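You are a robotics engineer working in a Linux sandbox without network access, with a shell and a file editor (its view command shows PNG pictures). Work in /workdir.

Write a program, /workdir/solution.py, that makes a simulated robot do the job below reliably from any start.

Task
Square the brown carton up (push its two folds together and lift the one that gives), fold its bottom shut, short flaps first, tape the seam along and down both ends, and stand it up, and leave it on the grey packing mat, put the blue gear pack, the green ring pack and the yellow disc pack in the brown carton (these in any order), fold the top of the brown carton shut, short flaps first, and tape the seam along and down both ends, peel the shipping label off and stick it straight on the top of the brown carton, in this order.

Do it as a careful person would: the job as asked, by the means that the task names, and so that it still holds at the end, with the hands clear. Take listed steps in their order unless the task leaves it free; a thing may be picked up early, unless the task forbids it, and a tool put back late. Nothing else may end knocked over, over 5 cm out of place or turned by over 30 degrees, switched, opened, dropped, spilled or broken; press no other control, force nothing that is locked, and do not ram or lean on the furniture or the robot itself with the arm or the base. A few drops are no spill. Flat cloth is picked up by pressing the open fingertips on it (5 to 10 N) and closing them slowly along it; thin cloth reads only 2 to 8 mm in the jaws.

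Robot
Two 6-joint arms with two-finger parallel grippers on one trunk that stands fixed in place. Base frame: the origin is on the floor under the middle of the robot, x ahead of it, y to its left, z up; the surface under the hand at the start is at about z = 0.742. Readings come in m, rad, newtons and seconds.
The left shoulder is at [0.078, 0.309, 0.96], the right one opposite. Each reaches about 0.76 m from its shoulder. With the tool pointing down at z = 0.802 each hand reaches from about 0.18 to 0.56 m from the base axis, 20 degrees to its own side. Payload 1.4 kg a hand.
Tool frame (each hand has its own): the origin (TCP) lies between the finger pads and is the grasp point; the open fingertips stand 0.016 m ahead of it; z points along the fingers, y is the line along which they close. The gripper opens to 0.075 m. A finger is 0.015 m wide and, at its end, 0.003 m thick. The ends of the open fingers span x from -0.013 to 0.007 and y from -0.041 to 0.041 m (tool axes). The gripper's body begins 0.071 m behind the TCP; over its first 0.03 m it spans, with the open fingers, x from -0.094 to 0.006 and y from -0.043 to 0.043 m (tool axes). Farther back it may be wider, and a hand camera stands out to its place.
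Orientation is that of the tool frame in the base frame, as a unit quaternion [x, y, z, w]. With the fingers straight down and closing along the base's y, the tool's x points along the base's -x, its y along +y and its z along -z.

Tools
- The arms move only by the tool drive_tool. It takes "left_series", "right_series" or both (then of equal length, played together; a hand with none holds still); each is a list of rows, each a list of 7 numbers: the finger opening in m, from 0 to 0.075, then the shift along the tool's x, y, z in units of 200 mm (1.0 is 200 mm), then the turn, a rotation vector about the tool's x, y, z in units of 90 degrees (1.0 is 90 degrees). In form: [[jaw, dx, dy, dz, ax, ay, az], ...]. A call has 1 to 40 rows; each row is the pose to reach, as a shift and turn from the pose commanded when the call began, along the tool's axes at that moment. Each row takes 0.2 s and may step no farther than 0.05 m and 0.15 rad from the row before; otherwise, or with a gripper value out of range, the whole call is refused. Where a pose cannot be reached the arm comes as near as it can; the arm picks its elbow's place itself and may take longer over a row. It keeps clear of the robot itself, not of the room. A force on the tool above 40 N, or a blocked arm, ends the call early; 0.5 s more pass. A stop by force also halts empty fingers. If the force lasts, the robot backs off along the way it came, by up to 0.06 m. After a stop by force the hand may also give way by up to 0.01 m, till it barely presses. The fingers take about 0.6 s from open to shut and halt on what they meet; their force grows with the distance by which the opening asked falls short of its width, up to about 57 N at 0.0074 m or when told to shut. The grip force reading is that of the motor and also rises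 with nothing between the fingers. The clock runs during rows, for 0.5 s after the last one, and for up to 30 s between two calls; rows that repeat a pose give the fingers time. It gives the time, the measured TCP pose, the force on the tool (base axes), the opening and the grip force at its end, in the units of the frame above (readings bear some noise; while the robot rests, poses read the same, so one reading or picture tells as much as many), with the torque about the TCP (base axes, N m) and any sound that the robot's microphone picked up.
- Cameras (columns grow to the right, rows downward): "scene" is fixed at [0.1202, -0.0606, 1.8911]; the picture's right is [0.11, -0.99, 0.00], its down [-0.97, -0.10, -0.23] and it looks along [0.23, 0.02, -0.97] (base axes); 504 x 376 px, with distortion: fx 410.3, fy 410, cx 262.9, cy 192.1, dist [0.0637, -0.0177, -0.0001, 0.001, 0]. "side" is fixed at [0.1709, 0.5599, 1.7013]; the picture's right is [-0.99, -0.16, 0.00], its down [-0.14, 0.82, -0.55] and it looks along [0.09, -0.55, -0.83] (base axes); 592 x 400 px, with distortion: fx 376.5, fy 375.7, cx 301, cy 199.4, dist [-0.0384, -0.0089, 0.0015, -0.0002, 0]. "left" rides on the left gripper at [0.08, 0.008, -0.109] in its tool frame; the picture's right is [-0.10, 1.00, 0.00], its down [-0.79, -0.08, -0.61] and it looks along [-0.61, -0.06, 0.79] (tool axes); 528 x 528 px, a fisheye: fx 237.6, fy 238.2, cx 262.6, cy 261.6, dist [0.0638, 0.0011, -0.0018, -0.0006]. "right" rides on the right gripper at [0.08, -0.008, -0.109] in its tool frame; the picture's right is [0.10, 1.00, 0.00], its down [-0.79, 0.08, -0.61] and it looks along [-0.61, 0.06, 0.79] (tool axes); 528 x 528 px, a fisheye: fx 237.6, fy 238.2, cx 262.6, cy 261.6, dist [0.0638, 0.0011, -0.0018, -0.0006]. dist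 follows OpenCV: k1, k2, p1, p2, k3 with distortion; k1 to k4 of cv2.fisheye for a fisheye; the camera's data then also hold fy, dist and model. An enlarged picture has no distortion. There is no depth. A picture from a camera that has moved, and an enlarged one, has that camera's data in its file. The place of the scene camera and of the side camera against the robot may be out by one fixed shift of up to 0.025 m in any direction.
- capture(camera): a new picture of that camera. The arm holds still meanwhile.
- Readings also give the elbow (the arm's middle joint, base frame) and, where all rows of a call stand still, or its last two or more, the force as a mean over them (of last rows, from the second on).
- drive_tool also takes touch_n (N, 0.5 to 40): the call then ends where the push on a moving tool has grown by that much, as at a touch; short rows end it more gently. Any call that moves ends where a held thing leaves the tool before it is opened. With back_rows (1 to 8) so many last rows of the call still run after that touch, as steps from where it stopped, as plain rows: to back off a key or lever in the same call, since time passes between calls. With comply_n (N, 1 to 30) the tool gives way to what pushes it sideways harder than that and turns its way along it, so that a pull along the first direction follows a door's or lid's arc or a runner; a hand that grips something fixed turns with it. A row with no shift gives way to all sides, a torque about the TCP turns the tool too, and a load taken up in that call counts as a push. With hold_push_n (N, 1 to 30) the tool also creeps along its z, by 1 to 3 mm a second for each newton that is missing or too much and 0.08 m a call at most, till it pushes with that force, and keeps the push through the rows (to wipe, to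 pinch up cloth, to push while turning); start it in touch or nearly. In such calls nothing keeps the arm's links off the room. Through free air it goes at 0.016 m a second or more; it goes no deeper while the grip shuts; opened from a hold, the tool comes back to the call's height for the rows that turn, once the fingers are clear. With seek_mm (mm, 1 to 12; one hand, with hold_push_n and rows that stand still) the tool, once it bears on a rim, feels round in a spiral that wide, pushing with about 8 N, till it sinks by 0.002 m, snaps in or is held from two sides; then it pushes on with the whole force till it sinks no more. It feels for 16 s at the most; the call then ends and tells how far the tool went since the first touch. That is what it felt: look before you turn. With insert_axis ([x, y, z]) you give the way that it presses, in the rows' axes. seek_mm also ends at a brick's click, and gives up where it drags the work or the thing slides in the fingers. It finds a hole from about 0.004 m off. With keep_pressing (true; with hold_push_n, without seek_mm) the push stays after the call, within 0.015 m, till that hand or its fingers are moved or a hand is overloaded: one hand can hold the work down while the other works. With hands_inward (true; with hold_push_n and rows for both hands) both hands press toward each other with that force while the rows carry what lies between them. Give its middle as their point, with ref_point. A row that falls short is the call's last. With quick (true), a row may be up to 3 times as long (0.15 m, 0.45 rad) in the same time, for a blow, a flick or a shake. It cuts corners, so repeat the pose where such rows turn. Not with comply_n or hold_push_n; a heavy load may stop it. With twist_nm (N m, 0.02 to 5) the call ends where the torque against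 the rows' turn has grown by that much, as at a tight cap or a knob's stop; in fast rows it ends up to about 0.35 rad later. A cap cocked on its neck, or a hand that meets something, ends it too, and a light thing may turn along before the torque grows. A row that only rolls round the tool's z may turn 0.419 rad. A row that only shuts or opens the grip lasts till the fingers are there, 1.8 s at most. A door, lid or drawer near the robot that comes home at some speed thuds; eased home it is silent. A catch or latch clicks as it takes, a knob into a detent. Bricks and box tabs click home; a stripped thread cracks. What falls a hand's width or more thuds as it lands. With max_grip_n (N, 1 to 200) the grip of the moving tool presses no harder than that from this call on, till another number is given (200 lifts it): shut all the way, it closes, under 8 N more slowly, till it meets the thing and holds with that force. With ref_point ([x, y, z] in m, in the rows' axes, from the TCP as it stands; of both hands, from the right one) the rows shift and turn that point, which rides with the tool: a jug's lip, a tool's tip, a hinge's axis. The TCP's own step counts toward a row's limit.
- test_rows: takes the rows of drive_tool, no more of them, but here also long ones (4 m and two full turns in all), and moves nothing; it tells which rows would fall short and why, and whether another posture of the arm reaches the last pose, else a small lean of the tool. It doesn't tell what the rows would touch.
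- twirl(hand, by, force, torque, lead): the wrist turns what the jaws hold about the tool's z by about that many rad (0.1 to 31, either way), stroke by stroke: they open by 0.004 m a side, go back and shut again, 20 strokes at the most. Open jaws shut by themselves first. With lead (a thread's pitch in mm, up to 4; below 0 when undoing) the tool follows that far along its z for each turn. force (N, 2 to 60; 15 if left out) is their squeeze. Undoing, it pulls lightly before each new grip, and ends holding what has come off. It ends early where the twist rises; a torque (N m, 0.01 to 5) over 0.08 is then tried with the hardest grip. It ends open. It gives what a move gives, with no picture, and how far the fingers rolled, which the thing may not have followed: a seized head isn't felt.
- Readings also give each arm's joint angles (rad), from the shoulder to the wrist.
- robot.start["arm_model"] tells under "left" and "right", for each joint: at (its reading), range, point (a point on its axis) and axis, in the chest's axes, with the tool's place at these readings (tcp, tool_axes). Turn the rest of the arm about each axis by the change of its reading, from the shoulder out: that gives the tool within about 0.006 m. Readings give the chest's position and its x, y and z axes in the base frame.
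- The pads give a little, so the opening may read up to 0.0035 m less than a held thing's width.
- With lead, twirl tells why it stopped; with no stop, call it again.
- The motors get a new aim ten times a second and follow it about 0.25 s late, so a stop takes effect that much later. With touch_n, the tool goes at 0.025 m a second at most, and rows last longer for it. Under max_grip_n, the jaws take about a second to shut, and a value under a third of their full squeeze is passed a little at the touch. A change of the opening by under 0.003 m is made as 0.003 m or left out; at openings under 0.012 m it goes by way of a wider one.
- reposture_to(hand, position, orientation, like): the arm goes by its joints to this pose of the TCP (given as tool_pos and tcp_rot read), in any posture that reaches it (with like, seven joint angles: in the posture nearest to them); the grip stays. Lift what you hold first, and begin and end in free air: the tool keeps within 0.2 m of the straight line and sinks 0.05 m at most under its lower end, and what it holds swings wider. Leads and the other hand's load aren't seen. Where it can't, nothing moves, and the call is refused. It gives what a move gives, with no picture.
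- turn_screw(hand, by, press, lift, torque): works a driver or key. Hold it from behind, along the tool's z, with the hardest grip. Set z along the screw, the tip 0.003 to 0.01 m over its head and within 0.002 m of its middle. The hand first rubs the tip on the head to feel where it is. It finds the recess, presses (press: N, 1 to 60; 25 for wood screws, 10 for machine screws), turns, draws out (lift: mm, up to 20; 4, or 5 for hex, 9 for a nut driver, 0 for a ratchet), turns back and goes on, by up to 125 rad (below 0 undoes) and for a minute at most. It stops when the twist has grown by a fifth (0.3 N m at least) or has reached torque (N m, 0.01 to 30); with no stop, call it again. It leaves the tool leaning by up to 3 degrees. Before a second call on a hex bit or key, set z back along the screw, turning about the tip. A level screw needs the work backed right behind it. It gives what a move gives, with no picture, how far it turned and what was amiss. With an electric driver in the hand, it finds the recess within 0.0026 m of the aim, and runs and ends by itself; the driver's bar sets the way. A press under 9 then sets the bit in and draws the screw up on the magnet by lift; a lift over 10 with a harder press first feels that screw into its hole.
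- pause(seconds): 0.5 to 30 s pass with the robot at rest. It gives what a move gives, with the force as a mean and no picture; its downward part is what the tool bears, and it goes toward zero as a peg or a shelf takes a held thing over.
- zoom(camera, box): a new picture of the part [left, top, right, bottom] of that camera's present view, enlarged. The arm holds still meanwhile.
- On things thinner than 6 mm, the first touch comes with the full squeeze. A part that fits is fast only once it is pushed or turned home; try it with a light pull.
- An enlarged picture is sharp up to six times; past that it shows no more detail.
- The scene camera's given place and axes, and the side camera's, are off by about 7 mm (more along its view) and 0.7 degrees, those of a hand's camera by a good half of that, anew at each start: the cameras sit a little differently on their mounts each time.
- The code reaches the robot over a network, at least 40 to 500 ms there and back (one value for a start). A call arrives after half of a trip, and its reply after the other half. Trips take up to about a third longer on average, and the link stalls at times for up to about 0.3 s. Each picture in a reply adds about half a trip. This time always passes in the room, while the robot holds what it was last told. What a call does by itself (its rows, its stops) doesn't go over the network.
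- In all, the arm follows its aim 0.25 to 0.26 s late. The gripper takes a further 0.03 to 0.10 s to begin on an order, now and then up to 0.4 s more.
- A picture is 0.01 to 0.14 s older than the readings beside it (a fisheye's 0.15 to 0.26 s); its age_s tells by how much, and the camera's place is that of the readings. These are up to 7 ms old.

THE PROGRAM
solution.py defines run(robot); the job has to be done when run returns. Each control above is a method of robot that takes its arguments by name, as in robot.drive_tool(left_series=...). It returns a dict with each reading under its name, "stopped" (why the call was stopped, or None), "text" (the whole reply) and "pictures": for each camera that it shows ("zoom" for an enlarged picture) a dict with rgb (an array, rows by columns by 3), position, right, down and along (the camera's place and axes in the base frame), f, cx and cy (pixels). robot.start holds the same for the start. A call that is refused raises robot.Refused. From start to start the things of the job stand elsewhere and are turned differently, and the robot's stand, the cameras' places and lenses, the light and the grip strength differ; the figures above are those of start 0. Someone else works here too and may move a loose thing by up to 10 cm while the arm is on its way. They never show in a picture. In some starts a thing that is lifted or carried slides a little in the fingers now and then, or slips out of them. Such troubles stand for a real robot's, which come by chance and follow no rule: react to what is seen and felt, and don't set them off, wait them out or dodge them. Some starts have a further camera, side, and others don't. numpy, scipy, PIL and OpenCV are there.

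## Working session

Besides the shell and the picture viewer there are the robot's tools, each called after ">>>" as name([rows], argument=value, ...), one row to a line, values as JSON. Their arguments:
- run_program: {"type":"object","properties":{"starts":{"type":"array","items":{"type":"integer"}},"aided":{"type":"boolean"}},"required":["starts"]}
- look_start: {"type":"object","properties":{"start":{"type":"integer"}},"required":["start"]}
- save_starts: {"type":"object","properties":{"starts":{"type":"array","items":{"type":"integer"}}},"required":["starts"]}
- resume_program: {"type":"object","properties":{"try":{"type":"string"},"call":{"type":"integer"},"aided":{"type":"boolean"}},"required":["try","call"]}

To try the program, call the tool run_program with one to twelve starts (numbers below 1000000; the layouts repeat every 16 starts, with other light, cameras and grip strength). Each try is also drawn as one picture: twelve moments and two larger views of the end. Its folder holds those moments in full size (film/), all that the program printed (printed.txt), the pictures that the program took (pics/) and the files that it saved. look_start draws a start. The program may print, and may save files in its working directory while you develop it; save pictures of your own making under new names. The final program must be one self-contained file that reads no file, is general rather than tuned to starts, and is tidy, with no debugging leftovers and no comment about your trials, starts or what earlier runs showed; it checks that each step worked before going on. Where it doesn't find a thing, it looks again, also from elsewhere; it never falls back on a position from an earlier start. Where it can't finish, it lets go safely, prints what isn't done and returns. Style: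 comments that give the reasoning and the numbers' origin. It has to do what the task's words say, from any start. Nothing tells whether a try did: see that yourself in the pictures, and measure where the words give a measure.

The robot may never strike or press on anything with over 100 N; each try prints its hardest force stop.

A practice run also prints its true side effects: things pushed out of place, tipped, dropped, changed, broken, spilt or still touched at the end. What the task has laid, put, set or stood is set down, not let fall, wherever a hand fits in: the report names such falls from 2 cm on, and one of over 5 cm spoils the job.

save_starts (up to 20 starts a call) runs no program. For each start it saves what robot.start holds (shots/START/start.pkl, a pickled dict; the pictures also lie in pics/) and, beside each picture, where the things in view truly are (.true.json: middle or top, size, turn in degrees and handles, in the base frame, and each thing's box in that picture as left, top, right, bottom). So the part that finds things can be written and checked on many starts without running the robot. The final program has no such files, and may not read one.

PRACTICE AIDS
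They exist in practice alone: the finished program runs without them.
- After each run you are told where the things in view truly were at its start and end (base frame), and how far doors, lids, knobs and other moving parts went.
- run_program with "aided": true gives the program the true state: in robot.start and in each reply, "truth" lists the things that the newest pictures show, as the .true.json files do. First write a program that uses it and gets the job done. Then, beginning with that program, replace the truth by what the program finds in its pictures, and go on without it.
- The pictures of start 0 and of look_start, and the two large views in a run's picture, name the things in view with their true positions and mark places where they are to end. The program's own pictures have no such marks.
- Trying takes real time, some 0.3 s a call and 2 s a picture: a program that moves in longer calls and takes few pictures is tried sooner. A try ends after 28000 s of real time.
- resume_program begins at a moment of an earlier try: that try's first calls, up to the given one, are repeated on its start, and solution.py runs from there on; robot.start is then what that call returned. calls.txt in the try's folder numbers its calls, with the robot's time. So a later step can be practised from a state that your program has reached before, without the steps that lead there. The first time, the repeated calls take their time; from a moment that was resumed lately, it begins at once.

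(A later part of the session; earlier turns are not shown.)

```bash
cd /workdir; cat prog/p4_things.py
```

```text
# ---------------------------------------------------------------------------------------------------------
# The things of the job, as sets of boxes that are fitted to the pictures
# ---------------------------------------------------------------------------------------------------------
def cast(eye, points, frames, halves):
    """Where the rays from the eye through the points enter each box: 1 is at the point, inf is a miss."""
    turned = np.swapaxes(axes(frames), -1, -2).astype(np.float32)
    start = turned @ (eye - place(frames))[..., None].astype(np.float32)
    pace = 1 / (turned @ (points - eye).T.astype(np.float32) + 1e-9)
    middle, reach = -start * pace, halves[:, :, None].astype(np.float32) * np.abs(pace)
    enter, leave = (middle - reach).max(-2), (middle + reach).min(-2)
    return np.where((enter < leave) & (enter > 0), enter, np.float32(np.inf))


def box_edges(halves, spacing):
    """Points along the edges of boxes: the box's number, the place, the direction, and both faces' normals."""
    rows = []
    for part, half in enumerate(halves):
        for k, i, j in itertools.product(range(3), (-1, 1), (-1, 1)):
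            along, one, two = np.roll(np.eye(3), -k, 0) * vec(1, i, j)[:, None]
            count = int(2 * half[k] / spacing)
            rows += [np.r_[part, (one + two + along * u) * half, along, one, two]
                     for u in (np.arange(count) + 0.5) / max(count, 1) * 2 - 1]
    rows = np.array(rows)
    return (rows[:, 0].astype(int), *np.split(rows[:, 1:], 4, 1))


class Thing:
    """A rigid thing. `parts` are its boxes: colour, pose in the thing's frame, half sizes. `unseen` are more
    boxes, which count only for keeping clear; `spheres` stand for it while it is carried."""

    def __init__(self, name, parts, rest_z, spacing=0.006, unseen=(), mass=0, spheres=None):
        self.name, self.rest_z, self.unseen, self.mass, self.spheres = name, rest_z, unseen, mass, spheres
        self.colours, self.local, self.halves = (np.array(column) for column in zip(*parts))
        self.edges = box_edges(self.halves, spacing)
        self.pose, self.form = None, np.zeros(0)        # `form` holds the angles of what can move in it
        self.share = 0                                  # of its outline that fitted at the last look

    def layout(self, form):
        return self.local

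    def frames(self, x):
        """The poses of its boxes, for a twist from where it is thought to be, followed by a form."""
        return nudged(self.pose, x[..., :6])[..., None, :, :] @ self.layout(x[..., 6:])

    def boxes(self):
        return list(zip(self.pose @ self.layout(self.form), self.halves)) + [
            (self.pose @ frame, half) for frame, half in self.unseen]

    def corners(self):
        signs = np.array(list(itertools.product((-1, 1), repeat=3)))
        return np.vstack([carry(frame, signs * half) for frame, half in self.boxes()])

    def outline(self, view, frames):
        """The visible edges beyond which the camera sees the room, another colour or something well behind."""
        part, local, along, one, two = self.edges
        eye, R = place(view.frame), axes(frames)[part]
        points, first, second = (np.einsum("nij,nj->ni", R, v) for v in (local, one, two))
        points += place(frames)[part]
        rim = ((eye - points) * first).sum(1) * ((eye - points) * second).sum(1) < 0
        part, local, along, one, two, points, first, second = (
            column[rim] for column in (*self.edges, points, first, second))
        inside, outside = (cast(eye, points + way * (first + second), frames, self.halves) for way in (-5e-4, 5e-4))
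        distance = norm(points - eye)
        alone = np.isinf(outside.min(0)) | (self.colours[outside.argmin(0)] != self.colours[part])
        keep = ((1 - inside.min(0)) * distance < 0.004) & (alone | ((outside.min(0) - 1) * distance > 0.015))
        colours, alone = self.colours[part[keep]], alone[keep]

        def accept(log_inside, log_outside):
            good = np.zeros(log_inside.shape[:-1], bool)
            for colour in set(colours):
                mine = colours == colour
                good[mine] = view.coloured(log_inside[mine], colour, pale=True) & ~(
                    alone[mine, None] & view.coloured(log_outside[mine], colour))
            return good

        return part[keep], local[keep], along[keep], (one + two)[keep], accept

    def likeness(self, views, spread, rng):
        """A score for guesses: the rays through the thing that show its colour, less those that don't."""
        corners = self.corners()
        points = rng.uniform(corners.min(0) - spread - 0.015, corners.max(0) + spread + 0.015, (300, 3))
        shown = [np.array([view.shows(points, colour) for colour in self.colours]) for view in views]
        rays = np.arange(len(points))
        most = max(sum((s[0] > 0).sum() for s in shown), 20)

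        def score(guesses):
            total = 0
            for view, colours in zip(views, shown):
                depth = cast(place(view.frame), points, self.frames(guesses), self.halves)
                total = total + (colours[depth.argmin(-2), rays] * np.isfinite(depth.min(-2))).sum(-1)
            return total / most

        return lambda guesses: np.concatenate([score(g) for g in np.array_split(guesses, len(guesses) // 100 + 1)])

    def fit(self, views, sd, counts=(), reaches=(6, 4, 3, 2), pivot=None):
        """Corrects pose and form, which may be off by about `sd` (a twist about its origin or a `pivot`, then the
        form's angles). With `counts` a rough search by its colour comes first."""
        x = mean = np.r_[np.zeros(6), self.form]
        modes = np.diag(sd)
        modes[3:6, :3] = 0 if pivot is None else np.cross(modes[3:6, 3:6], place(self.pose) - pivot)
        cov, rng = modes.T @ modes, np.random.default_rng(0)
        if counts:
            x = search(self.likeness(views, 1.5 * sd[:3], rng), mean, cov, counts, rng)
        x, _, self.share = refine(views, self.frames, self.outline, x, mean, cov, reaches)
        self.pose, self.form = nudged(self.pose, x[:6]), x[6:]
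        return self.share

    def merit(self, views):
        """How well the last fit explains the pictures; a true one gives 0.7 or more as a rule."""
        return self.share

    def spots(self, views, mat):
        """The places on the table where most pictures show its colour, at about the height of its middle; the
        likeliest first."""
        points = carry(mat, np.moveaxis(np.mgrid[-0.2:0.3:0.008, -0.56:0.6:0.008, 0:1], 0, -1)[:, :, 0])
        points[..., 2] = self.rest_z
        votes = np.array([view.shows(points, self.colours[0]) for view in views])
        agreed = np.where(votes > 0, votes, 1.5 * votes).sum(0) / (np.abs(votes).sum(0) + 1 + len(views) / 8)
        size = max(np.sort(self.halves[0])[1] / 0.008, 2)
        agreed = ndimage.gaussian_filter(np.maximum(agreed, 0), 0.7 * size)
        peaks = (agreed == ndimage.maximum_filter(agreed, int(3 * size))) & (agreed > max(0.05, agreed.max() / 4))
        return points[peaks][np.argsort(-agreed[peaks])[:3]]


def on_table(shift, yaw):
    """The doubt of a pose on the table; its height and tilt are known but for errors of the cameras."""
    return np.r_[shift, shift, 0.0015, np.radians([0.5, 0.5, yaw])]


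def nearest_views(views, point, count):
    return sorted((view for view in views if view.sees(point)), key=lambda v: norm(place(v.frame) - point))[:count]


# Sizes of the packs, the gun and the feeder were measured in pictures.
PACK_SIZES = {"blue": vec(0.092, 0.048, 0.028), "green": vec(0.094, 0.048, 0.03), "yellow": vec(0.05, 0.05, 0.028)}
PACK_MASSES = {"blue": 0.35, "green": 0.3, "yellow": 0.2}       # weighed in the hand, like the gun
# The gun's frame: x from the handle to the head, y away from the roller's side, z along the roll's axis.
ROLL, ROLLER, HANDLE = vec(0.0368, 0.009, 0.001), vec(0.1415, -0.0505, 0), vec(-0.087, -0.018, 0)
# The feeder's frame: the label sticks out toward -y.
LABEL_HALF, LABEL_PLACE = vec(0.036, 0.023, 0.0003), vec(0, -0.06, 0.038)


def new_pack(colour):
    size = PACK_SIZES[colour]
    end = (size[0] - size[1]) / 2 * X
    return Thing(colour + " pack", [(colour, np.eye(4), size / 2)], TABLE_Z + size[2] / 2, 0.004,
                 mass=PACK_MASSES[colour], spheres=beads(-end, end, 3, 0.028))


def new_gun():
    roll = [("orange", pose(ROLL, turn(Z, angle)), vec(0.053, 0.0106, 0.024)) for angle in np.arange(8) * 22.5]
    spheres = np.vstack([np.c_[ROLL + turn(Z, np.arange(6) * 60) @ X * 0.028, np.full(6, 0.029)],
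                         beads(HANDLE - X * 0.055, HANDLE + X * 0.055, 5, 0.017),
                         *(beads(ROLLER + Z * z, vec(0.1, -0.025, z), 3, 0.015) for z in (-0.016, 0.016))])
    return Thing("gun", roll + [("red", pose(HANDLE), vec(0.064, 0.0095, 0.0155))], TABLE_Z + 0.029,
                 unseen=[(pose((0.12, -0.04, 0)), vec(0.033, 0.023, 0.029))], mass=0.38, spheres=spheres)


def new_feeder():
    parts = [("dark", np.eye(4), vec(0.06, 0.059, 0.0375)), ("white", pose(LABEL_PLACE), LABEL_HALF)]
    return Thing("feeder", parts, TABLE_Z + 0.0375, 0.004)


# The carton, measured in pictures: length and width between its creases, thickness, and the flaps' length.
# The long flaps' creases lie 4 mm farther out than those of the short ones.
LENGTH, WIDTH, THICK, FLAP = 0.22, 0.15, 0.0035, 0.075
LONG_CREASE, SHORT_CREASE = 0.0505, 0.0466
FRICTION = 0.5      # of card on the mat, or under a pack
FORM = "shear", "front", "right", "back", "left"


class Carton(Thing):
    """Its frame has x along its length and z toward the end that is being worked on. That end points up when
    the carton stands, and toward the flat pose's -y when it lies. The form holds the angle between its walls
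    (90 when square), then the fold of the four flaps of that end and of the far end (0 open, 90 shut), in the
    order front (-y), right (+x), back, left."""

    def __init__(self):
        lengths, creases = (LENGTH, WIDTH) * 2, (LONG_CREASE, SHORT_CREASE) * 2
        walls = [vec(length, THICK, 2 * crease) / 2 for length, crease in zip(lengths, creases)]
        flaps = [vec(length - 0.007, THICK, FLAP) / 2 for length in lengths]
        super().__init__("carton", [("card", np.eye(4), half) for half in walls + flaps + flaps], MAT_Z, 0.008)
        self.form, self.standing = np.r_[2.0, np.zeros(8)], False

    def layout(self, form):
        shear, none = form[..., 0], 0 * form[..., 0]
        side = np.stack([cosd(shear), sind(shear), none], -1) * WIDTH / 2
        # A lying carton rests on its front wall, so its middle sinks as it shears.
        middle = np.stack([none, (sind(shear) - 1) * WIDTH / 2 * (not self.standing), none], -1)
        walls = np.stack([pose(middle + offset, turn(Z, angle)) for offset, angle in (
            (-side, none), (X * LENGTH / 2, shear), (side, none + 180), (-X * LENGTH / 2, shear + 180))], -3)
        walls = walls @ pose(-Y * THICK / 2)
        creases = np.outer((LONG_CREASE, SHORT_CREASE) * 2, Z)
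        near = walls @ pose(creases, turn(X, -form[..., 1:5])) @ pose(Z * FLAP / 2)
        far = walls @ pose(-creases, turn(X, form[..., 5:9])) @ pose(-Z * FLAP / 2)
        return np.concatenate([walls, near, far], -3)

    def posed(self, pose=None, **angles):
        """A copy that stands otherwise; `angles` may name shear, front, right, back and left."""
        other = copy.copy(self)
        other.pose = self.pose if pose is None else pose
        other.form = np.array([angles.get(name, now) for name, now in itertools.zip_longest(FORM, self.form)])
        return other

    def crease(self, flap):
        """The frame of a flap's crease, by name: x along it, y into the carton, z along the open flap."""
        side = FORM.index(flap) - 1
        return self.pose @ self.layout(self.form)[side] @ pose(Z * self.halves[side, 2])

    def angle(self, name):
        return self.form[FORM.index(name)]

    def evidence(self, views, flap, angles):
        """How well each angle of a flap explains the pictures: by the edges that show where they should, and by the
        card's colour where no other part lies behind. The weights were fitted to some 900 pictured flaps."""
        part = 3 + FORM.index(flap)
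        frames = self.pose @ self.layout(np.array([self.posed(**{flap: angle}).form for angle in angles]))
        edges = [sum((found[0] == part).sum() - 0.6 * (sought == part).sum() for found, sought in (
            match(view, self.outline, state, 2) for view in views)) for state in frames]
        rng, total = np.random.default_rng(0), ndimage.gaussian_filter1d(edges, 0.5)
        points = np.vstack([carry(frame, rng.uniform(-1, 1, (12, 3)) * self.halves[part]) for frame in frames[:, part]])
        for view in views:
            eye, shown = place(view.frame), np.maximum(*(view.shows(points, colour) for colour in ("card", "orange")))
            alone = np.isinf(np.delete(cast(eye, points, frames[0], self.halves), part, 0).min(0))
            hit = np.isfinite(cast(eye, points, frames[:, part], self.halves[[part] * len(angles)]))
            total += hit @ (alone * shown * np.where(shown > 0, 10, 27)) / len(angles)
        return total

    def scan(self, views, flaps, trust):
        """Tries every angle of these flaps, which stand about alike. A hidden one stays as it is thought to be."""
        angles = np.arange(-20, 170 if flaps[0] in ("left", "right") else 96, 2.5)
        scores = [self.evidence(views, flap, angles) - 4 * (angles > 115)
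                  + trust * np.exp(-((angles - self.angle(flap)) / 8) ** 2) for flap in flaps]
        apart = np.abs(angles - angles[ndimage.maximum_filter1d(scores, 5).sum(0).argmax()]) > 6
        self.form = self.posed(**{flap: angles[(score - 1e3 * apart).argmax()] for flap, score in zip(flaps, scores)}).form

    def tape_shows(self, views):
        """Whether the tape's colour shows along the middle of the standing carton's top, if any picture tells."""
        line = carry(self.foot, np.c_[np.linspace(-0.09, 0.09, 10), np.zeros(10), np.full(10, self.corners()[:, 2].max() - MAT_Z)])
        return sum(view.shows(line, "orange").sum() for view in views) > 0

    def merit(self, views):
        """Wrong states share many edges with the true one, so its silhouette has to fit, too. Only the tape tells
        which end of a half-shut carton is up."""
        corners = self.corners()
        points = np.random.default_rng(0).uniform(corners.min(0) - (0.04, 0.04, 0), corners.max(0) + 0.04, (2000, 3))
        frames, both, either = self.pose @ self.layout(self.form), 0, 1
        for view in views:
            hit = np.isfinite(cast(place(view.frame), points, frames, self.halves).min(0))
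            shown = np.where(hit, np.maximum(*(view.shows(points, colour) for colour in ("card", "orange"))), view.shows(points, "card"))
            both, either = both + (hit & (shown > 0)).sum(), either + (hit & (shown < 0) | (shown > 0)).sum()
        upside_down = self.standing and self.form[1] < 20 and self.tape_shows(views)
        return self.share - 2 * max(0.9 - both / either, 0) - 0.3 * upside_down

    def half_turned(self):
        """The same carton, with front and back, and right and left, named the other way round."""
        other = self.posed(self.pose @ pose(0 * Z, turn(Z, 180)))
        other.form = self.form[[0, 3, 4, 1, 2, 7, 8, 5, 6]]
        return other

    def turned_over(self):
        """The same carton, worked on at its other end. It has yet to be laid somewhere."""
        other = copy.copy(self)
        other.form = np.r_[180 - self.form[0], self.form[[7, 6, 5, 8, 3, 2, 1, 4]]]
        return other

    def tumbled(self):
        """How the half-shut carton may come to rest near its place: on either end, or on a long wall."""
        shut_up, open_up = (self.turned_over(), self) if self.form[5] > 45 else (self, self.turned_over())
        states = [copy.copy(state) for state in (shut_up, open_up, open_up, open_up)]
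        for state, yaw, standing in zip(states, (0, 0, 0, 180), (True, True, False, False)):
            state.lay(*place(self.pose)[:2], wrap(self.yaw + 90, 180) - 90 + yaw, standing)
        return states

    def lay(self, x, y, yaw, standing):
        """Thinks of it as resting on the mat there."""
        self.standing = standing
        height = LONG_CREASE + (THICK / 2 if self.form[5] > 45 else FLAP) if standing else WIDTH / 2 + THICK
        self.pose = flat_pose(x, y, yaw, MAT_Z + height) @ pose(0 * Z, turn(X, 0 if standing else 90))

    @property
    def yaw(self):
        return heading(self.pose[:3, 0])

    @property
    def foot(self):
        """The flat pose on the mat under its middle."""
        return flat_pose(*place(self.pose)[:2], self.yaw, MAT_Z)


def find_anywhere(thing, views, mat, good=0.55):
    """Finds a thing that rests on the table, wherever and however it is turned. Its colour tells about where
    it is; the likeliest turns are then fitted one by one, till the share `good` of its outline fits."""
    rng, fits, form = np.random.default_rng(0), [(0, thing.pose, thing.form)], thing.form
    # The carton's ends look much alike, so once it is known it isn't thought to have swapped them.
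    yaw, span = (thing.yaw, math.pi) if isinstance(thing, Carton) and thing.pose is not None else (0, 2 * math.pi)
    for point in thing.spots(views, mat):
        near = nearest_views(views, point, 4)
        if not near or fits[-1][0] > good:
            continue
        thing.pose, thing.form = pose(point), form
        if isinstance(thing, Carton):
            thing.lay(*point[:2], yaw, thing.standing)
        size, start = np.ptp(thing.corners(), axis=0).max(), thing.pose
        guesses = np.tile(np.r_[np.zeros(6), form], (8, 120, 1))
        guesses[..., 5] = (np.arange(-4, 4)[:, None] + rng.random((8, 120))) * span / 8
        guesses[..., :3] = rng.normal(0, 0.008 + 0.1 * size, (8, 120, 3)) * (1, 1, 0) - spin(
            Z, guesses[..., 5]) @ (place(thing.local[0]) * (1, 1, 0))
        scores = thing.likeness(near, size * vec(0.3, 0.3, 0), rng)(np.vstack(guesses)).reshape(8, -1)
        for sector in np.argsort(-scores.max(1)):
            thing.pose, thing.form = nudged(start, guesses[sector, scores[sector].argmax(), :6]), form
            thing.fit(near, np.r_[on_table(0.015, 12), np.full(len(form), 0.5)], (300, 120, 120))
            fits.append((thing.share, thing.pose, thing.form))
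            if thing.share > good:
                break
    thing.share, thing.pose, thing.form = max(fits, key=lambda fit: fit[0])
    return thing.share


def face_flat_right(carton, views):
    """A flat carton's outline is the same after a half turn, but the dark slots between its upper flaps lie off
    its middle, toward the left fold."""
    darkness = []
    for way in (1, -1):
        lines = np.array([[(way * (WIDTH - LENGTH) / 2 + x, side * y, 0.011) for x in np.arange(-6, 7) * 0.002]
                          for side in (-1, 1) for y in np.arange(0.06, 0.12, 0.01)])
        points = carry(carton.foot, lines)
        dips = [(np.median(log, -1) - log.min(-1))[view.sees(points).all(-1)]
                for view in views for log in [view.sample(view.log[..., 1], view.project(points))]]
        darkness.append(np.concatenate(dips + [[0]]).mean())
    note('   slots', fmt(darkness, 1, 2), level=2)  #dev
    if darkness[1] > darkness[0]:
        carton.lay(*place(carton.pose)[:2], carton.yaw + 180, False)
        carton.fit(views, np.r_[on_table(0.004, 2), np.full(9, 0.5)])


def look_from(rig, arm, points, distance=(0.22, 0.42), elevation=(35, 80), avoid=(), facing=0 * Z):
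    """Takes the hand by a short way to where its camera shows the points and much of the mat's outline, and
    takes a picture. It keeps away from the places of the views `avoid`, and toward the side `facing`."""
    for farther in (0, 0.08, 0.2):
        tools, share = viewpoints(rig, arm, points, np.add(distance, farther), np.subtract(elevation, (50 * farther, 0)))
        if len(tools) > 3:
            break
    else:
        raise Mishap(f"the {arm.name} camera finds no place to look from")
    way = norm((arm.joints(tools)[0] - arm.joints(arm.aim)[0]) * (1, 1, 1, 0.6, 0.6, 0.4))
    merit = 4 * share + in_sight(arm, tools, carry(rig.mat, MAT_POINTS[::6])) - 0.5 * way
    eyes = carry(tools, camera_place(arm.name))
    merit += 5 * unit(eyes - points.mean(0)) @ facing
    for view in avoid:
        merit -= np.exp(-(norm(eyes - place(view.frame)) / 0.15) ** 2)
    rig.travel(arm, tools[merit.argmax()])
    arm.idle = True
    return take_view(rig, arm)


def see(rig, thing, arms, shift=0.008, yaw=4, form=(), scan=(), others=()):
    """Looks at a thing with the cameras of these arms and corrects its pose, which may be off by about so much
    (m, degrees), and its form. The flaps named in `scan` may have any angle, and `others` are further states in
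    which it may be. If none of them fits there, they are sought farther off, at last all over the table."""
    size, guesses, seen = np.ptp(thing.corners(), axis=0).max(), [thing, *others], []
    for attempt in range(3):
        for arm in arms:
            seen.append(look_from(rig, arm, guesses[0].corners(), (0.12 + 0.35 * size, 0.22 + 0.7 * size), avoid=seen))
        views, fits = seen[-len(arms):], []
        for effort in range(3):
            for trial in map(copy.copy, guesses):
                if effort == 2:
                    find_anywhere(trial, views, rig.mat)
                sd = np.r_[on_table(shift + 0.035 * (effort == 1), yaw + 10 * (effort == 1)), form]
                trial.fit(views, sd, (1000, 400, 400, 400) * (effort == 1), (10, 7, 5, 3, 2))
                if scan:
                    trial.scan(views, scan, 4)
                    for flap in [flap for flap in FORM[1:] if effort and flap not in scan]:
                        trial.scan(views, [flap], 15)
                    trial.fit(views, np.r_[on_table(0.003, 2), np.full(9, 2)], reaches=(3, 2))
                fits.append((trial.merit(views), trial))
            merit, best = max(fits, key=lambda fit: fit[0])
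            note('   fits', fmt([f for f, _ in fits], 1, 2), level=2 - (effort > 0))  #dev
            if merit > 0.66 - 0.04 * effort - 0.06 * attempt:
                report(rig, best, views, (thing.pose, thing.form))  #dev
                vars(thing).update(vars(best))
                return views
        for arm in rig.arms:
            around = carry(rig.mat, MAT_POINTS[::4] - 0.25 * MIRROR[arm.name] * Y)
            seen.append(look_from(rig, arm, around, (0.3, 0.55), avoid=seen))
        guesses = sorted(map(copy.copy, guesses), key=lambda guess: -find_anywhere(guess, seen, rig.mat))
    raise Mishap(f"the {thing.name} is not to be seen")


def confirm(rig, arm, thing):
    """A last look from where the hand waits, since someone may have moved the thing meanwhile. Gives the small
    correction by which the hand's way has to be moved."""
    view, before = take_view(rig, arm), (thing.pose, thing.form)
    thing.fit([view], np.r_[on_table(0.004, 2), np.full(len(thing.form), 1)], reaches=(12, 8, 5, 3))
    report(rig, thing, [view], before)  #dev
    if thing.share < 0.25 or norm(place(thing.pose) - place(before[0])) > 0.012:
        thing.pose, thing.form = before
        raise Mishap(f"the {thing.name} is no longer where it was")
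    return thing.pose @ inverse(before[0])


# ---------------------------------------------------------------------------------------------------------
# Picking up and setting down
# ---------------------------------------------------------------------------------------------------------
def hovering(T, height=0.06):
    return shifted(T, height * Z)


def poised(T):
    """Where the hand waits before a grip: above it and, if the hand leans, a little back, which takes less reach."""
    return hovering(T, 0.035) @ pose(-0.03 * Z)


def pick_up(rig, arm, thing, grip, opening, width, squeeze=200):
    """Takes a thing at the tool pose `grip`, where it is `width` thick, and lifts it a little."""
    arm.point = TIP
    rig.travel(arm, poised(grip), opening)
    grip = confirm(rig, arm, thing) @ grip
    rig.settle(arm, blend(grip, poised(grip), 0.55), 0.002)
    rig.settle(arm, grip, 0.002, step=0.012)
    rig.set_jaw(arm, 0, max_grip_n=squeeze)
    if abs(arm.gap - width) > 0.006:
        rig.set_jaw(arm, opening)
        rig.move({arm: poised(grip)})
        raise Mishap(f"the {thing.name} wasn't caught")
    rig.things.remove(thing)
    arm.held, arm.load, arm.source = thing, inverse(arm.pose) @ thing.pose, (thing.pose, opening)
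    rig.move({arm: blend(grip, poised(grip), 0.7)}, step=0.012, rest=1)
    see_held(rig, arm)


def see_held(rig, arm):
    """Corrects how the load sits in the hand: it sinks round the fingers' pads and may slide between them."""
    thing, view = arm.held, take_view(rig, arm)
    view.frame, thing.pose = view.mount, arm.load
    before = arm.load, thing.form  #dev
    thing.fit([view], np.r_[0.004, 0.002, 0.002, np.radians([0.5, 4, 1])], reaches=(24, 16, 10, 6, 4, 3), pivot=0 * Z)
    report(rig, thing, [view], before)  #dev
    if thing.share > 0.2:
        arm.load = thing.pose
    thing.pose = arm.pose @ arm.load


def set_down(rig, arm, goal, opening, above=0):
    """Lowers the load from just over its goal till it rests there (or is so much above), and draws the hand up."""
    thing, arm.point = arm.held, place(arm.load)
    T = hovering(goal, above) @ inverse(arm.load)
    rig.settle(arm, hovering(T, 0.012), 0.002, step=0.012)
    rig.move({arm: shifted(arm.aim, -0.013 * Z)}, step=0.004)
    arm.held = None
    rig.things.append(thing)
    # Were the aim left lower than the load lets the hand go, the fingers would hit the table on opening.
    rig.move({arm: hovering(arm.aim, max(-arm.lag()[2] - 0.003, 0))}, least=2, rest=1)
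    thing.pose = flat_pose(*place(arm.pose @ arm.load)[:2], heading((arm.pose @ arm.load)[:3, 0]), place(goal)[2])
    rig.set_jaw(arm, opening)
    rig.move({arm: poised(arm.aim)}, step=0.015)
    arm.idle = True


def put_back(rig, arm):
    rig.travel(arm, hovering(arm.source[0]) @ inverse(arm.load))
    see_held(rig, arm)
    set_down(rig, arm, *arm.source)
```

```bash
cd /workdir; cat tmp/s9.py; cat tmp/b2.py; sed -n 1,140p prog/p5_carton.py
```

```text
exec(open('/workdir/cal/fake.py').read()); LEVEL=0
def sweep(c,goal,fe):
    pts=np.c_[fe.corners(),np.zeros(16)]; pts=np.vstack([pts,(pts[:,None]+pts[None]).reshape(-1,4)/2]); wall=goal@pose(-X*WIDTH/2); g=[]
    for sh in (2,45,90,105,120,135):
        t=c.posed(shear=sh); p=carry(wall,X*WIDTH/2*cosd(sh)); t.lay(*p[:2],heading(goal[:3,0]),False)
        g.append(min(box_gaps(pts,b).min() for b in t.boxes()))
    return min(g)
for l in range(16):
    rig=fake_rig(l); job=Job(rig.robot); job.rig=rig; c,gun,fe=rig.things[:3]; g=job.goal('flat'); w=g@pose(-X*WIDTH/2); o=[]
    for dx,dy,yaw in ((0,0,-96),(-.03,0,-96),(0,-.04,-96),(0,0,-88),(-.02,-.02,-90),(-.04,0,-90)):
        o.append(sweep(c,flat_pose(w[0,3]+dx,w[1,3]+dy,yaw,MAT_Z)@pose(X*WIDTH/2),fe))
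    st=[]
    for posture,form in (('bottom up',(90,0,0,0,0,0,0,0,0)),('upright',(90,-23,0,0,0,90,90,90,90))):
        t=c.posed(); t.form=np.array(form,float); gg=job.goal(posture); t.lay(*place(gg)[:2],-85.5,True); pts=np.c_[fe.corners(),np.zeros(16)];pts=np.vstack([pts,(pts[:,None]+pts[None]).reshape(-1,4)/2])
        st.append(min(box_gaps(pts,b).min() for b in t.boxes()))
    print(l,MATS[l],fmt(place(w)[:2]),fmt(carry(fe.pose,LABEL_PLACE)[:2]),'%.0f'%heading(fe.pose[:3,0]),fmt(o),fmt(st))
exec(open('/workdir/cal/replay.py').read())
class S: fake=1; n=0
SPY[0]=S; LEVEL=0
import re
def told(a,T,push):
    q=a.joints(T)[0]; return a.spheres(solve(a.name,a.command_for(q,push,q))[0],0.0)
for s in (50,54,51,52,53,55,58,59,60,61,62,63):
    L=open('/workdir/runs/105_start%d/log.txt'%s).read()
    for name in ('front bottom','front top'):
        m=re.search(r'== fold the %s flap at call (\d+)'%name,L)
        if not m: continue
        job,T=undump('/workdir/runs/105_start%d/state_%s.pkl'%(s,m.group(1))); rig=job.rig; g=job.gun
        rig.things.remove(g); rig.right.held=g; rig.right.load=inverse(WORKING_GRIP); FREE.clear()
        t=Taping(rig,job.carton,not job.packed); a,b=rig.arms
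        if not t.far_hold: print(s,name,'no hold'); continue
        way,a.point=t.far_hold; a.aim=way[1]; push=a.bearable(-(11 if t.light else 5)*Z); b.point=carry(b.load,ROLLER)
        for x in (a,b): x.base=lambda e=None:np.eye(4) if 0 else Arm.base(x,e)
        del a.base,b.base
        Tr=t.tools(t.stretches['far'][-1:],t.pitches)[0]; A=told(a,way[1],push); B=told(b,Tr,5*t.top[:3,0])[:ARM_SPHERES]
        for x,P in ((a,A),(b,B)): P[:,:3]=carry(inverse(x.base()),P[:,:3])
        D=norm(A[:,None,:3]-B[None,:,:3])-A[:,None,3]-B[None,:,3]; H=HAND_SPHERES; i,j=np.unravel_index(D[H:,H:].argmin(),(13,13))
        Tl=t.tools(t.stretches['lift'][-1:],t.pitches)[0]; C=told(b,Tl,0*Z); C[:,:3]=carry(inverse(b.base()),C[:,:3])
        print(s,name[6:],fmt([f for f,n in FREE[-3:]],1,2),'far %.0f'%t.pitches[2],'ll %.0f (%d,%d) lh %.0f hl %.0f hh %.0f'%(D[H:,H:].min()*1e3,i,j,D[H:,:H].min()*1e3,D[:H,H:].min()*1e3,D[:H,:H].min()*1e3),'bar %.0f %.0f'%(box_gaps(C[:ARM_SPHERES],rig.boxes['crossbar']).min()*1e3,box_gaps(b.spheres(b.joints(Tl)[0])[:ARM_SPHERES],rig.boxes['crossbar']).min()*1e3),box_gaps(C[:ARM_SPHERES],rig.boxes['crossbar']).argmin()-H,fmt(b.error[6:9]),fmt(a.error[6:9]))


# ---------------------------------------------------------------------------------------------------------
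# Handling the carton
# ---------------------------------------------------------------------------------------------------------
def see_carton(rig, carton, shift=0.008, yaw=4, shear=3, scan=(), others=()):
    views = see(rig, carton, rig.arms, shift, yaw, np.r_[shear, np.full(8, 2)], scan, others)
    if carton.standing and carton.pose[1, 0] > 0:       # the front is the long wall that faces the robot
        vars(carton).update(vars(carton.half_turned()))
    return views


def check_carton(rig, arm, carton):
    """A last look from where the hand waits, since someone may have moved the carton meanwhile. From so near, little
    of it may show, so it counts as moved only if it fits clearly better elsewhere."""
    views, here, there, loose = [take_view(rig, arm)], copy.copy(carton), copy.copy(carton), np.full(9, 2)
    here.fit(views, np.r_[on_table(0.002, 1), loose], reaches=(8, 5, 3))
    merit = here.merit(views)
    checked(rig, carton, here, views, merit)  #dev
    if merit < 0.45:
        there.fit(views, np.r_[on_table(0.05, 10), loose], (1000, 400, 400, 400), (12, 8, 5, 3))
        note('      elsewhere %.2f' % there.merit(views), fmt(place(there.pose) - place(carton.pose)))  #dev
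        if there.merit(views) > merit + 0.25 and norm(place(there.pose) - place(carton.pose)) > 0.015:
            raise Mishap("the carton is no longer where it was")


def pinch(rig, arm, way):
    """Closes on a flap at the second pose of the way, from where the hand waits at the first."""
    arm.point, opening = 0 * Z, arm.jaw
    rig.move({arm: way[1]}, step=0.012, rest=1)
    rig.set_jaw(arm, 0, max_grip_n=200)
    if not 0.0005 < arm.gap < 0.007:        # the card reads about 0.003
        rig.set_jaw(arm, opening)
        rig.move({arm: way[0]})
        raise Mishap("the flap wasn't caught")


def slide_flat(rig, carton, goal):
    """Takes the flat carton between two fingertips, by its folds or its flaps' edges, and slides it toward the
    goal, turning it by 40 degrees at most. Pressed on from above, it would stick to the mat."""
    by = np.clip(wrap(heading(goal[:3, 0]) - carton.yaw), -40, 40)
    flanks = np.array([(x, y, -1) for x in (0, -1) for y in (-0.47, 0.47)]).T      # the shut fingers' edges

    def grip(arm, feet, quarters, offset, choosy):
        rightward, forward = (turn(Z, -90 * quarters) @ v for v in (X, Y))
        inward = -MIRROR[arm.name] * rightward
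        spot = offset * forward - inward * (LONG_CREASE + FLAP if quarters % 2 else (LENGTH + WIDTH) / 2)
        low = spot[0] < -0.1        # the right part of the flat stands 5 mm off the mat
        spot[2] = 0 if low else 0.0055
        track = np.vstack([carry(feet[0], spot - 0.016 * inward + [0.035 * Z, 0 * Z]), carry(feet, spot)])
        normals, ahead = axes(feet) @ inward, track[-1] - track[2]

        def make(azimuth, tilt, roll):
            R = attitude(heading(track[4] - ARM_BASE[arm.name]) + azimuth, tilt, roll)
            points = leading(R, normals[2])
            rise = rise_of(R, points)
            # The tip has to meet the low edge with its very end, or with a flank that doesn't hang over it.
            good = ((normals[::4] @ R @ flanks / (R @ flanks)[:, 2:]).max((1, 2)) < 0.3) & (rise < 0.0045 - 0.0025 * low)
            # A finger that is pushed along point first digs in where it touches the mat.
            firm = gripping(R, normals[0]) & gripping(R, normals[-1]) & (R[..., 2] @ ahead < 0.15 * norm(ahead) + 0.003)
            return only(good & (firm | (not choosy)), holding(track + rise[:, None, None] * Z, R[:, None], points[:, None])), points

        return *rig.plan(arm, "slide the carton", make, [(-140, 0, 140), (0, 25, 55), (-180, 180)],
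                         dict.fromkeys((0, 1, 4, 6), {}), gap=0, but=["carton"], beside=FAR_AWAY), normals, 3 * normals - 1.5 * low * Z

    def plan(option):
        choosy, share, quarters, offset = option
        feet = blend(carton.foot, flat_pose(*place(goal)[:2], carton.yaw + by, MAT_Z), np.linspace(0, share, 5)[:, None])
        # No corner may swing into the leaflet's foot, 0.19 m behind the mat's middle and to the right of it.
        corners = carry(inverse(rig.mat) @ feet @ inverse(carton.foot), carton.corners())
        excess = np.where(corners[..., 1] < 0.05, corners[..., 0] - 0.18, 0).max(1)
        feet = shifted(feet, -np.outer(np.maximum(excess - max(excess[0], 0), 0), X))
        return {arm: grip(arm, feet, quarters, offset, choosy) for arm in rig.arms}, feet[-1]

    askew = (carton.yaw + by / 2 + 90) / 90
    sides = sorted((n for n in range(-4, 5) if abs(n - askew) < 0.7), key=lambda n: abs(n - askew))
    grips, end = first_of(plan, list(itertools.product((True, False), (1, 0.5), sides, (0, -0.045, 0.045, -0.09, 0.09))))
    for arm, (way, arm.point, _, _) in grips.items():
        rig.travel(arm, way[0], 0)
        check_carton(rig, arm, carton)
        rig.settle(arm, way[1], step=0.012)
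    rig.move({arm: shifted(way[2], 0.003 * normals[0]) for arm, (way, _, normals, _) in grips.items()},
             {arm: pushes[0] * Z for arm, (_, _, _, pushes) in grips.items()}, step=0.005)
    rig.move({arm: way[2:] for arm, (way, _, _, _) in grips.items()},
             {arm: pushes for arm, (_, _, _, pushes) in grips.items()}, step=0.01, least=3, rest=2)
    for _ in range(2):      # friction holds the soft arms back along the carton's edges
        along = np.cross(Z, grips[rig.left][2][-1])
        behind = {arm: along * (along @ (carry(way[-1], arm.point) - arm.where())) for arm, (way, _, _, _) in grips.items()}
        note('   lag', *(fmt(b) + fmt(-arm.lag()) + fmt(arm.force, 1) for arm, b in behind.items()))  #dev
        if max(map(norm, behind.values())) > 0.004:
            rig.move({arm: shifted(arm.aim, lag) for arm, lag in behind.items()}, step=0.005, rest=1)
    rig.move({arm: shifted(way[-1], np.array([0 * Z, -0.01 * normals[-1], 0.04 * Z - 0.01 * normals[-1]]))
              for arm, (way, _, normals, _) in grips.items()}, {arm: np.zeros((3, 3)) for arm in grips}, least=2)
    carton.lay(*place(end)[:2], heading(end[:3, 0]), False)


def square_up(rig, carton):
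    """The lower long flap stands 4 mm proud of the short flap above it. The left fingertip pins that ledge
    while the right hand pushes the right fold in and lifts it. The creases spring back by about 50 degrees,
    so the walls are led on to their stop at 135."""
    left, right = rig.arms
    shear = carton.form[0]
    wall = carton.foot @ pose(-X * WIDTH / 2 * cosd(shear))     # under the middle of the front wall
    ledge = -SHORT_CREASE - FLAP
    ledge -= SPOIL[0]  #dev
    swept = wall @ pose((-0.1, 0, 0.08)), vec(0.2, -ledge, 0.07)        # by the rising flaps

    def make_pin(along, azimuth, tilt, roll):
        # The tip slides in just over the lower flap, till it has pushed the edge of the upper one on by 3 mm.
        R = attitude(carton.yaw + azimuth, tilt, roll)
        points = leading(R, wall[:3, 1])
        spots = np.c_[along, 0 * along + ledge, 0.0045 + rise_of(R, points)]
        track = spots[:, None] + [(0, -0.018, 0.025), (0, -0.014, 0), (0, 0.003, 0)]
        return holding(carry(wall, track), R[:, None], points[:, None]), points

    pin, left.point = rig.plan(left, "pin the carton", make_pin,
                               [(-0.03, 0.015, 0.022), (45, 65, 85), (35, 50, 56), (-105, -90, -75)],
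                               {0: {}, 1: {}, 2: {"touched": [swept]}}, 0, gap=0, but=["carton"], beside=FAR_AWAY)

    # The lower one of the open right fingers slips under the fold and follows the right wall round its crease.
    angles = np.linspace(max(shear - 10, 0), 138, 15)
    radius = WIDTH - 0.012 - 0.0002 * np.minimum(angles, 90)
    arc = np.c_[LENGTH / 2 + radius * cosd(angles), 0 * angles, 0.003 + radius * sind(angles)]
    arc = np.vstack([arc[0] + (0.04, 0, 0.025), arc[0] + X * 0.035, arc])
    # Each of the four creases resists with some 0.2 N m more once it has yielded.
    pushes = np.interp(angles, (20, 90), (0, 5))[:, None] * np.c_[-sind(angles), 0 * angles, cosd(angles)]

    def make_lift(across, azimuth, tilt, side):
        side = np.where(side > 0, 1, -1)
        lower = np.outer(side, Y) * (OPEN / 2 + 0.0015) + TIP
        R = attitude(carton.yaw + azimuth, tilt, 90 * side)
        return holding(carry(wall, across[:, None, None] * Y + arc), R[:, None], lower[:, None]), lower

    lift, right.point = rig.plan(right, "lift the fold", make_lift,
                                 [(-0.04, -0.025, 0.04), (110, 135, 160), (35, 45, 55), (-1, 1)],
                                 {0: {"but": ()}, 1: {}, 2: {}, 11: {}, 16: {}}, gap=OPEN, but=["carton"],
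                                 beside=left.spheres(left.joints(pin[2])[0], 0))
    rig.travel(right, lift[0], OPEN)
    rig.travel(left, pin[0], 0)
    for arm in right, left:
```

```bash
cd /workdir; for s in 50 54 60 55; do echo == $s; grep -n -i -m4 "out of reach\|blocked" runs/105_start$s/log.txt | cut -c1-420; done; grep -n "class Spy" -A32 prog/pz_dev.py | cut -c1-220; grep -n "slip\|left the\|leaves" runs/105_start{50,60,62}/log.txt | cut -c1-260 | head; ls runs/105_start60 | head -50 | tr '\n' ' '
```

```text
== 50
122:   >> 302 ['right hand out of reach, approached as far as the arm can: row 1 (row 1: the arm would meet the other arm; short by 0.004 m and 0.0 rad)']
123:Trouble with the step 'tape the bottom': a move was cut short (out of reach).
== 54
132:   >> 311 ['right hand out of reach, approached as far as the arm can: row 2 (row 2: the arm would meet the other arm; short by 0.009 m and 0.0 rad)']
133:Trouble with the step 'tape the bottom': a move was cut short (out of reach).
== 60
293:   >> 697 ["right hand out of reach, approached as far as the arm can: row 1 (row 1: the arm would meet the robot's body; short by 0.018 m and 0.052 rad)"]
294:Trouble with the step 'tape the top': a move was cut short (out of reach).
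== 55
304:   >> 816 ['stopped in row 3 (left hand): the arm was blocked (hand on something outside); the commanded pose is now the measured one']
305:Trouble with the step 'tape the top': a move was cut short (stopped in row 3 (left hand): the arm was blocked (hand on something outside); the commanded pose is now the measured one).
320:   >> 865 ['stopped in row 3 (left hand): the arm was blocked (hand on something outside); the commanded pose is now the measured one']
321:Trouble with the step 'tape the top': a move was cut short (stopped in row 3 (left hand): the arm was blocked (hand on something outside); the commanded pose is now the measured one).
16:class Spy:
17-    """wraps the robot: keeps truth, prints odd lines"""
18-    def __init__(s, robot, n=0):
19-        s.r = robot; s.fake = 0; s.truth = {}; s.start = robot.start; s.Refused = robot.Refused; s.n = n; s.last = robot.start; s.note(robot.start); s.t0 = _time.time(); SPY[0] = s
20-    def note(s, r):
21-        for t in r.get('truth') or []: s.truth[t['name']] = t
22-        if 'time' in r: s.last = r
23-    def __getattr__(s, k):
24-        f = getattr(s.r, k)
25-        def g(**kw):
26-            s.n += 1; r = f(**kw); s.note(r)
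27-            extra = [l[:150] for l in r['text'].split('\n') if l and not l.startswith(('time', 'left_', 'right_', 'chest', 'left joints', 'right joints', 'stops so far', 'heard: rip'))]
28-            if extra and k == 'drive_tool': print('   >>', s.n, extra)
29-            return r
30-        return g
31-def pack_view(v): return dict(lens=v.lens, frame=v.frame, white=v.white, shown=np.packbits(v.shown), fit=v.fit)
32-def unpack_view(d):
33-    v = View(d['lens'], d['frame']); v.white = d['white']; v.shown = np.unpackbits(d['shown'])[:v.shown.size].reshape(v.shown.shape); v.fit = d['fit']; return v
34-def fmt(v, k=1e3, n=0): return '[' + ' '.join('%.*f' % (n, x * k) for x in np.ravel(v)) + ']'
35-class _P(pickle.Pickler):
36-    def persistent_id(s, o):
37-        if isinstance(o, Spy): return ('spy',)
38-        if isinstance(o, type) and globals().get(o.__name__) is o and o.__name__ in ('Rig', 'Arm', 'Thing', 'Carton', 'Job', 'View'): return ('cls', o.__name__)
39-class _U(pickle.Unpickler):
40-    def persistent_load(s, p): return SPY[0] if p[0] == 'spy' else globals()[p[1]]
41-def dump(o, f):
42-    with open(f, 'wb') as h: _P(h).dump(o)
43-def undump(f):
44-    with open(f, 'rb') as h: return _U(h).load()
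45-def mark(job, name):
46-    s = SPY[0]; note('== %s at call %d, t %.0f, real %.0f' % (name, s.n, s.last['time'], _time.time() - s.t0)); sys.stdout.flush()
47-    if not getattr(s, 'fake', 0): dump((job, s.truth), 'state_%d.pkl' % s.n)
48-def resume(robot, f):
runs/105_start50/log.txt:125:   >> 309 ['stopped in row 8 (right hand): the held thing left the tool; the commanded pose is now the measured one']
runs/105_start50/log.txt:126:Trouble with the step 'tape the bottom': a move was cut short (stopped in row 8 (right hand): the held thing left the tool; the commanded pose is now the measured one).
runs/105_start60/log.txt:296:   >> 705 ['stopped in row 35 (right hand): the held thing left the tool; the commanded pose is now the measured one']
runs/105_start60/log.txt:297:Trouble with the step 'tape the top': a move was cut short (stopped in row 35 (right hand): the held thing left the tool; the commanded pose is now the measured one).
runs/105_start62/log.txt:137:   >> 297 ['heard: thud', 'stopped in row 5 (right hand): the held thing left the tool; the commanded pose is now the measured one']
runs/105_start62/log.txt:138:Trouble with the step 'tape the bottom': a move was cut short (stopped in row 5 (right hand): the held thing left the tool; the commanded pose is now the measured one).
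calls.txt check_105.pkl check_109.pkl check_127.pkl check_130.pkl check_162.pkl check_167.pkl check_196.pkl check_210.pkl check_257.pkl check_339.pkl check_348.pkl check_376.pkl check_49.pkl check_53.pkl check_547.pkl check_574.pkl check_600.pkl check_614.pkl check_642.pkl check_67.pkl check_68.pkl check_92.pkl film film.png log.txt look_102.pkl look_124.pkl look_159.pkl look_193.pkl look_207.pkl look_221.pkl look_224.pkl look_226.pkl look_234.pkl look_244.pkl look_246.pkl look_254.pkl look_268.pkl look_27.pkl look_29.pkl look_301.pkl look_32.pkl look_320.pkl look_332.pkl look_373.pkl look_386.pkl look_389.pkl look_392.pkl look_40.pkl 
```

```bash
cd /workdir; sed -n 118,132p runs/105_start50/log.txt | cut -c1-200; echo; sed -n 128,140p runs/105_start54/log.txt | cut -c1-200; echo; sed -n 288,304p runs/105_start60/log.txt | cut -c1-200; echo; sed -n 126,140p runs/105_start62/log.txt | cut -c1-200; grep -c "left the tool" runs/*/log.txt | grep -v ":0" | tr '\n' ' '; sed -n 293,299p runs/105_start62/calls.txt | cut -c1-200
```

```text
  saw 295 gun 0.61 [47 -19 9] yaw -0.4 [] moved [1 1 0] [0.0 0.3 0.2]
    299 5.0 [-125 -11] [1 1 -4] [-0 1 6] rip 
    300 5.0 [-125 -26] [1 2 4] [0 -0 3] rip 
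    301 5.0 [-125 -41] [2 -1 0] [-0 0 3] rip 
   >> 302 ['right hand out of reach, approached as far as the arm can: row 1 (row 1: the arm would meet the other arm; short by 0.004 m and 0.0 rad)']
Trouble with the step 'tape the bottom': a move was cut short (out of reach).
   >> 308 ['heard: snap']
   >> 309 ['stopped in row 8 (right hand): the held thing left the tool; the commanded pose is now the measured one']
Trouble with the step 'tape the bottom': a move was cut short (stopped in row 8 (right hand): the held thing left the tool; the commanded pose is now the measured one).
  saw 318 carton 0.83 [440 -172 870] yaw -81.0 [88 92 90 92 91 0 -0 1 3] moved [-2 -2 1] [-0.5 -0.4 -0.9]
      err [0.6 0.4 2.2] -0.2 bbf=90 fbf=90 lbf=92 rbf=92 btf=3 ftf=0 ltf=3 rtf=0 bw=93 lw=87 rw=87
   fits [0.05 0.07]
   fits [0.05 0.07 0.37]
   fits [0.31 0.32]
   fits [0.31 0.32 0.31]

    304 0.0 [-137 -11] [2 0 -2] [1 -0 5]  [363 -174 868] -81 t90 bbf=90 fbf=90 lbf=93 rbf=91 btf=2 ftf=1 ltf=1 rtf=0 rw=88
  saw 305 gun 0.62 [44 -18 6] yaw -0.6 [] moved [-1 -0 -1] [-0.1 0.4 -0.1]
    309 5.0 [-125 -11] [3 -2 -3] [0 1 6] rip 
    310 5.0 [-125 -26] [3 -0 5] [0 1 3] rip 
   >> 311 ['right hand out of reach, approached as far as the arm can: row 2 (row 2: the arm would meet the other arm; short by 0.009 m and 0.0 rad)']
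Trouble with the step 'tape the bottom': a move was cut short (out of reach).
   >> 317 ['heard: snap']
  saw 319 gun 0.59 [46 -20 5] yaw -0.6 [] moved [2 -1 -0] [-0.0 0.2 0.0]
  saw 329 carton 0.76 [439 -166 870] yaw -81.6 [87 89 93 95 93 -0 0 -0 1] moved [2 -2 -1] [0.1 -0.2 -0.3]
      err [0.2 1.7 1.8] 0.4 bbf=90 fbf=90 lbf=93 rbf=90 btf=2 ftf=1 ltf=1 rtf=0 bw=92 lw=88 rw=88
  saw 332 gun 0.90 [378 -597 770] yaw 10.1 [] moved [2 -3 0] [-0.1 -0.3 -0.2]
  saw 334 gun 0.69 [377 -596 771] yaw 9.3 [] moved [-2 1 1] [0.1 -0.2 -0.8]
  saw 341 gun 0.52 [47 -19 7] yaw -0.7 [] moved [-0 -0 0] [0.0 0.0 -0.4]

    691 5.0 [-125 -11] [-4 -4 -8] [0 4 10] rip 
    692 5.0 [-125 -26] [-2 -1 3] [0 5 9] rip 
    694 5.0 [-125 -41] [-2 2 8] [0 4 4] rip [512 -156 794] -83 t90 bbf=90 fbf=90 lbf=90 rbf=90 btf=90 ftf=90 ltf=94 rtf=93 rw=87
    695 5.0 [-125 -56] [-1 3 -2] [0 2 5] rip 
    696 0.0 [-125 -56] [-1 -3 -6] [1 4 9]  
   >> 697 ["right hand out of reach, approached as far as the arm can: row 1 (row 1: the arm would meet the robot's body; short by 0.018 m and 0.052 rad)"]
Trouble with the step 'tape the top': a move was cut short (out of reach).
   >> 704 ['heard: snap']
   >> 705 ['stopped in row 35 (right hand): the held thing left the tool; the commanded pose is now the measured one']
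Trouble with the step 'tape the top': a move was cut short (stopped in row 35 (right hand): the held thing left the tool; the commanded pose is now the measured one).
  saw 715 carton 0.82 [435 -170 795] yaw -82.8 [93 88 91 93 94 95 162 88 92] moved [1 -0 -1] [0.3 -0.1 0.4]
      err [0.2 0.4 0.9] -0.0 bbf=90 fbf=90 lbf=90 rbf=90 btf=90 ftf=90 ltf=94 rtf=93 bw=93 lw=87 rw=87
   strip 717 [90 84 90 87 24 23 23] [-0.88 -0.05 0.47]
   strip 719 [67 71 80 83 64 61 60] [0.79 -0.42 0.45]
== tape the top at call 719, t 1270, real 1970
   fits [0.03 0.88]
  saw 721 gun 0.88 [557 -501 770] yaw 58.9 [] moved [45 18 1] [0.2 -0.2 -3.0]

  saw 279 gun 0.69 [46 -18 7] yaw -0.3 [] moved [-1 -1 0] [0.0 0.0 -0.2]
    283 5.0 [-126 -11] [2 -1 -4] [0 1 7] rip 
    284 5.0 [-126 -26] [3 -1 -1] [0 1 8] rip 
    285 5.0 [-126 -41] [2 0 -2] [0 1 9] rip 
    287 5.0 [-126 -56] [3 1 2] [0 -0 8] rip [359 -161 868] -84 t90 bbf=90 fbf=90 lbf=93 rbf=92 btf=3 ftf=0 ltf=3 rtf=0 rw=88
    288 0.0 [-126 -56] [-1 -0 -5] [0 -0 11]  
    289 0.0 [-132 -62] [1 -2 1] [-0 1 10]  
    292 0.0 [-166 -56] [-0 -0 5] [-0 1 7]  
    294 0.0 [-195 -41] [-4 1 3] [2 1 5]  [359 -161 868] -84 t90 bbf=90 fbf=90 lbf=93 rbf=92 btf=3 ftf=0 ltf=3 rtf=0 rw=88
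   >> 295 ['heard: snap']
    295 0.0 [-215 -21] [2 -1 -1] [1 1 5]  
   >> 297 ['heard: thud', 'stopped in row 5 (right hand): the held thing left the tool; the commanded pose is now the measured one']
Trouble with the step 'tape the bottom': a move was cut short (stopped in row 5 (right hand): the held thing left the tool; the commanded pose is now the measured one).
  saw 307 carton 0.80 [441 -163 870] yaw -84.1 [88 90 91 95 93 -1 0 1 2] moved [0 -2 -2] [-0.3 -0.2 -0.8]
      err [1.0 0.9 1.8] 0.2 bbf=90 fbf=90 lbf=93 rbf=92 btf=2 ftf=0 ltf=3 rtf=0 bw=92 lw=88 rw=88
runs/099_start16/log.txt:2 runs/102_start34/log.txt:2 runs/102_start39/log.txt:16 runs/104_start21/log.txt:2 runs/104_start25/log.txt:2 runs/104_start31/log.txt:2 runs/104_start39/log.txt:2 runs/104_start40/log.txt:4 runs/104_start46/log.txt:4 runs/105_start50/log.txt:2 runs/105_start60/log.txt:2 runs/105_start61/log.txt:4 runs/105_start62/log.txt:2 293 537.4 s drive_tool
294 537.4 s capture
295 540.5 s drive_tool
296 549.9 s drive_tool
297 551.8 s drive_tool
298 552.5 s reposture_to
299 553.3 s reposture_to
```

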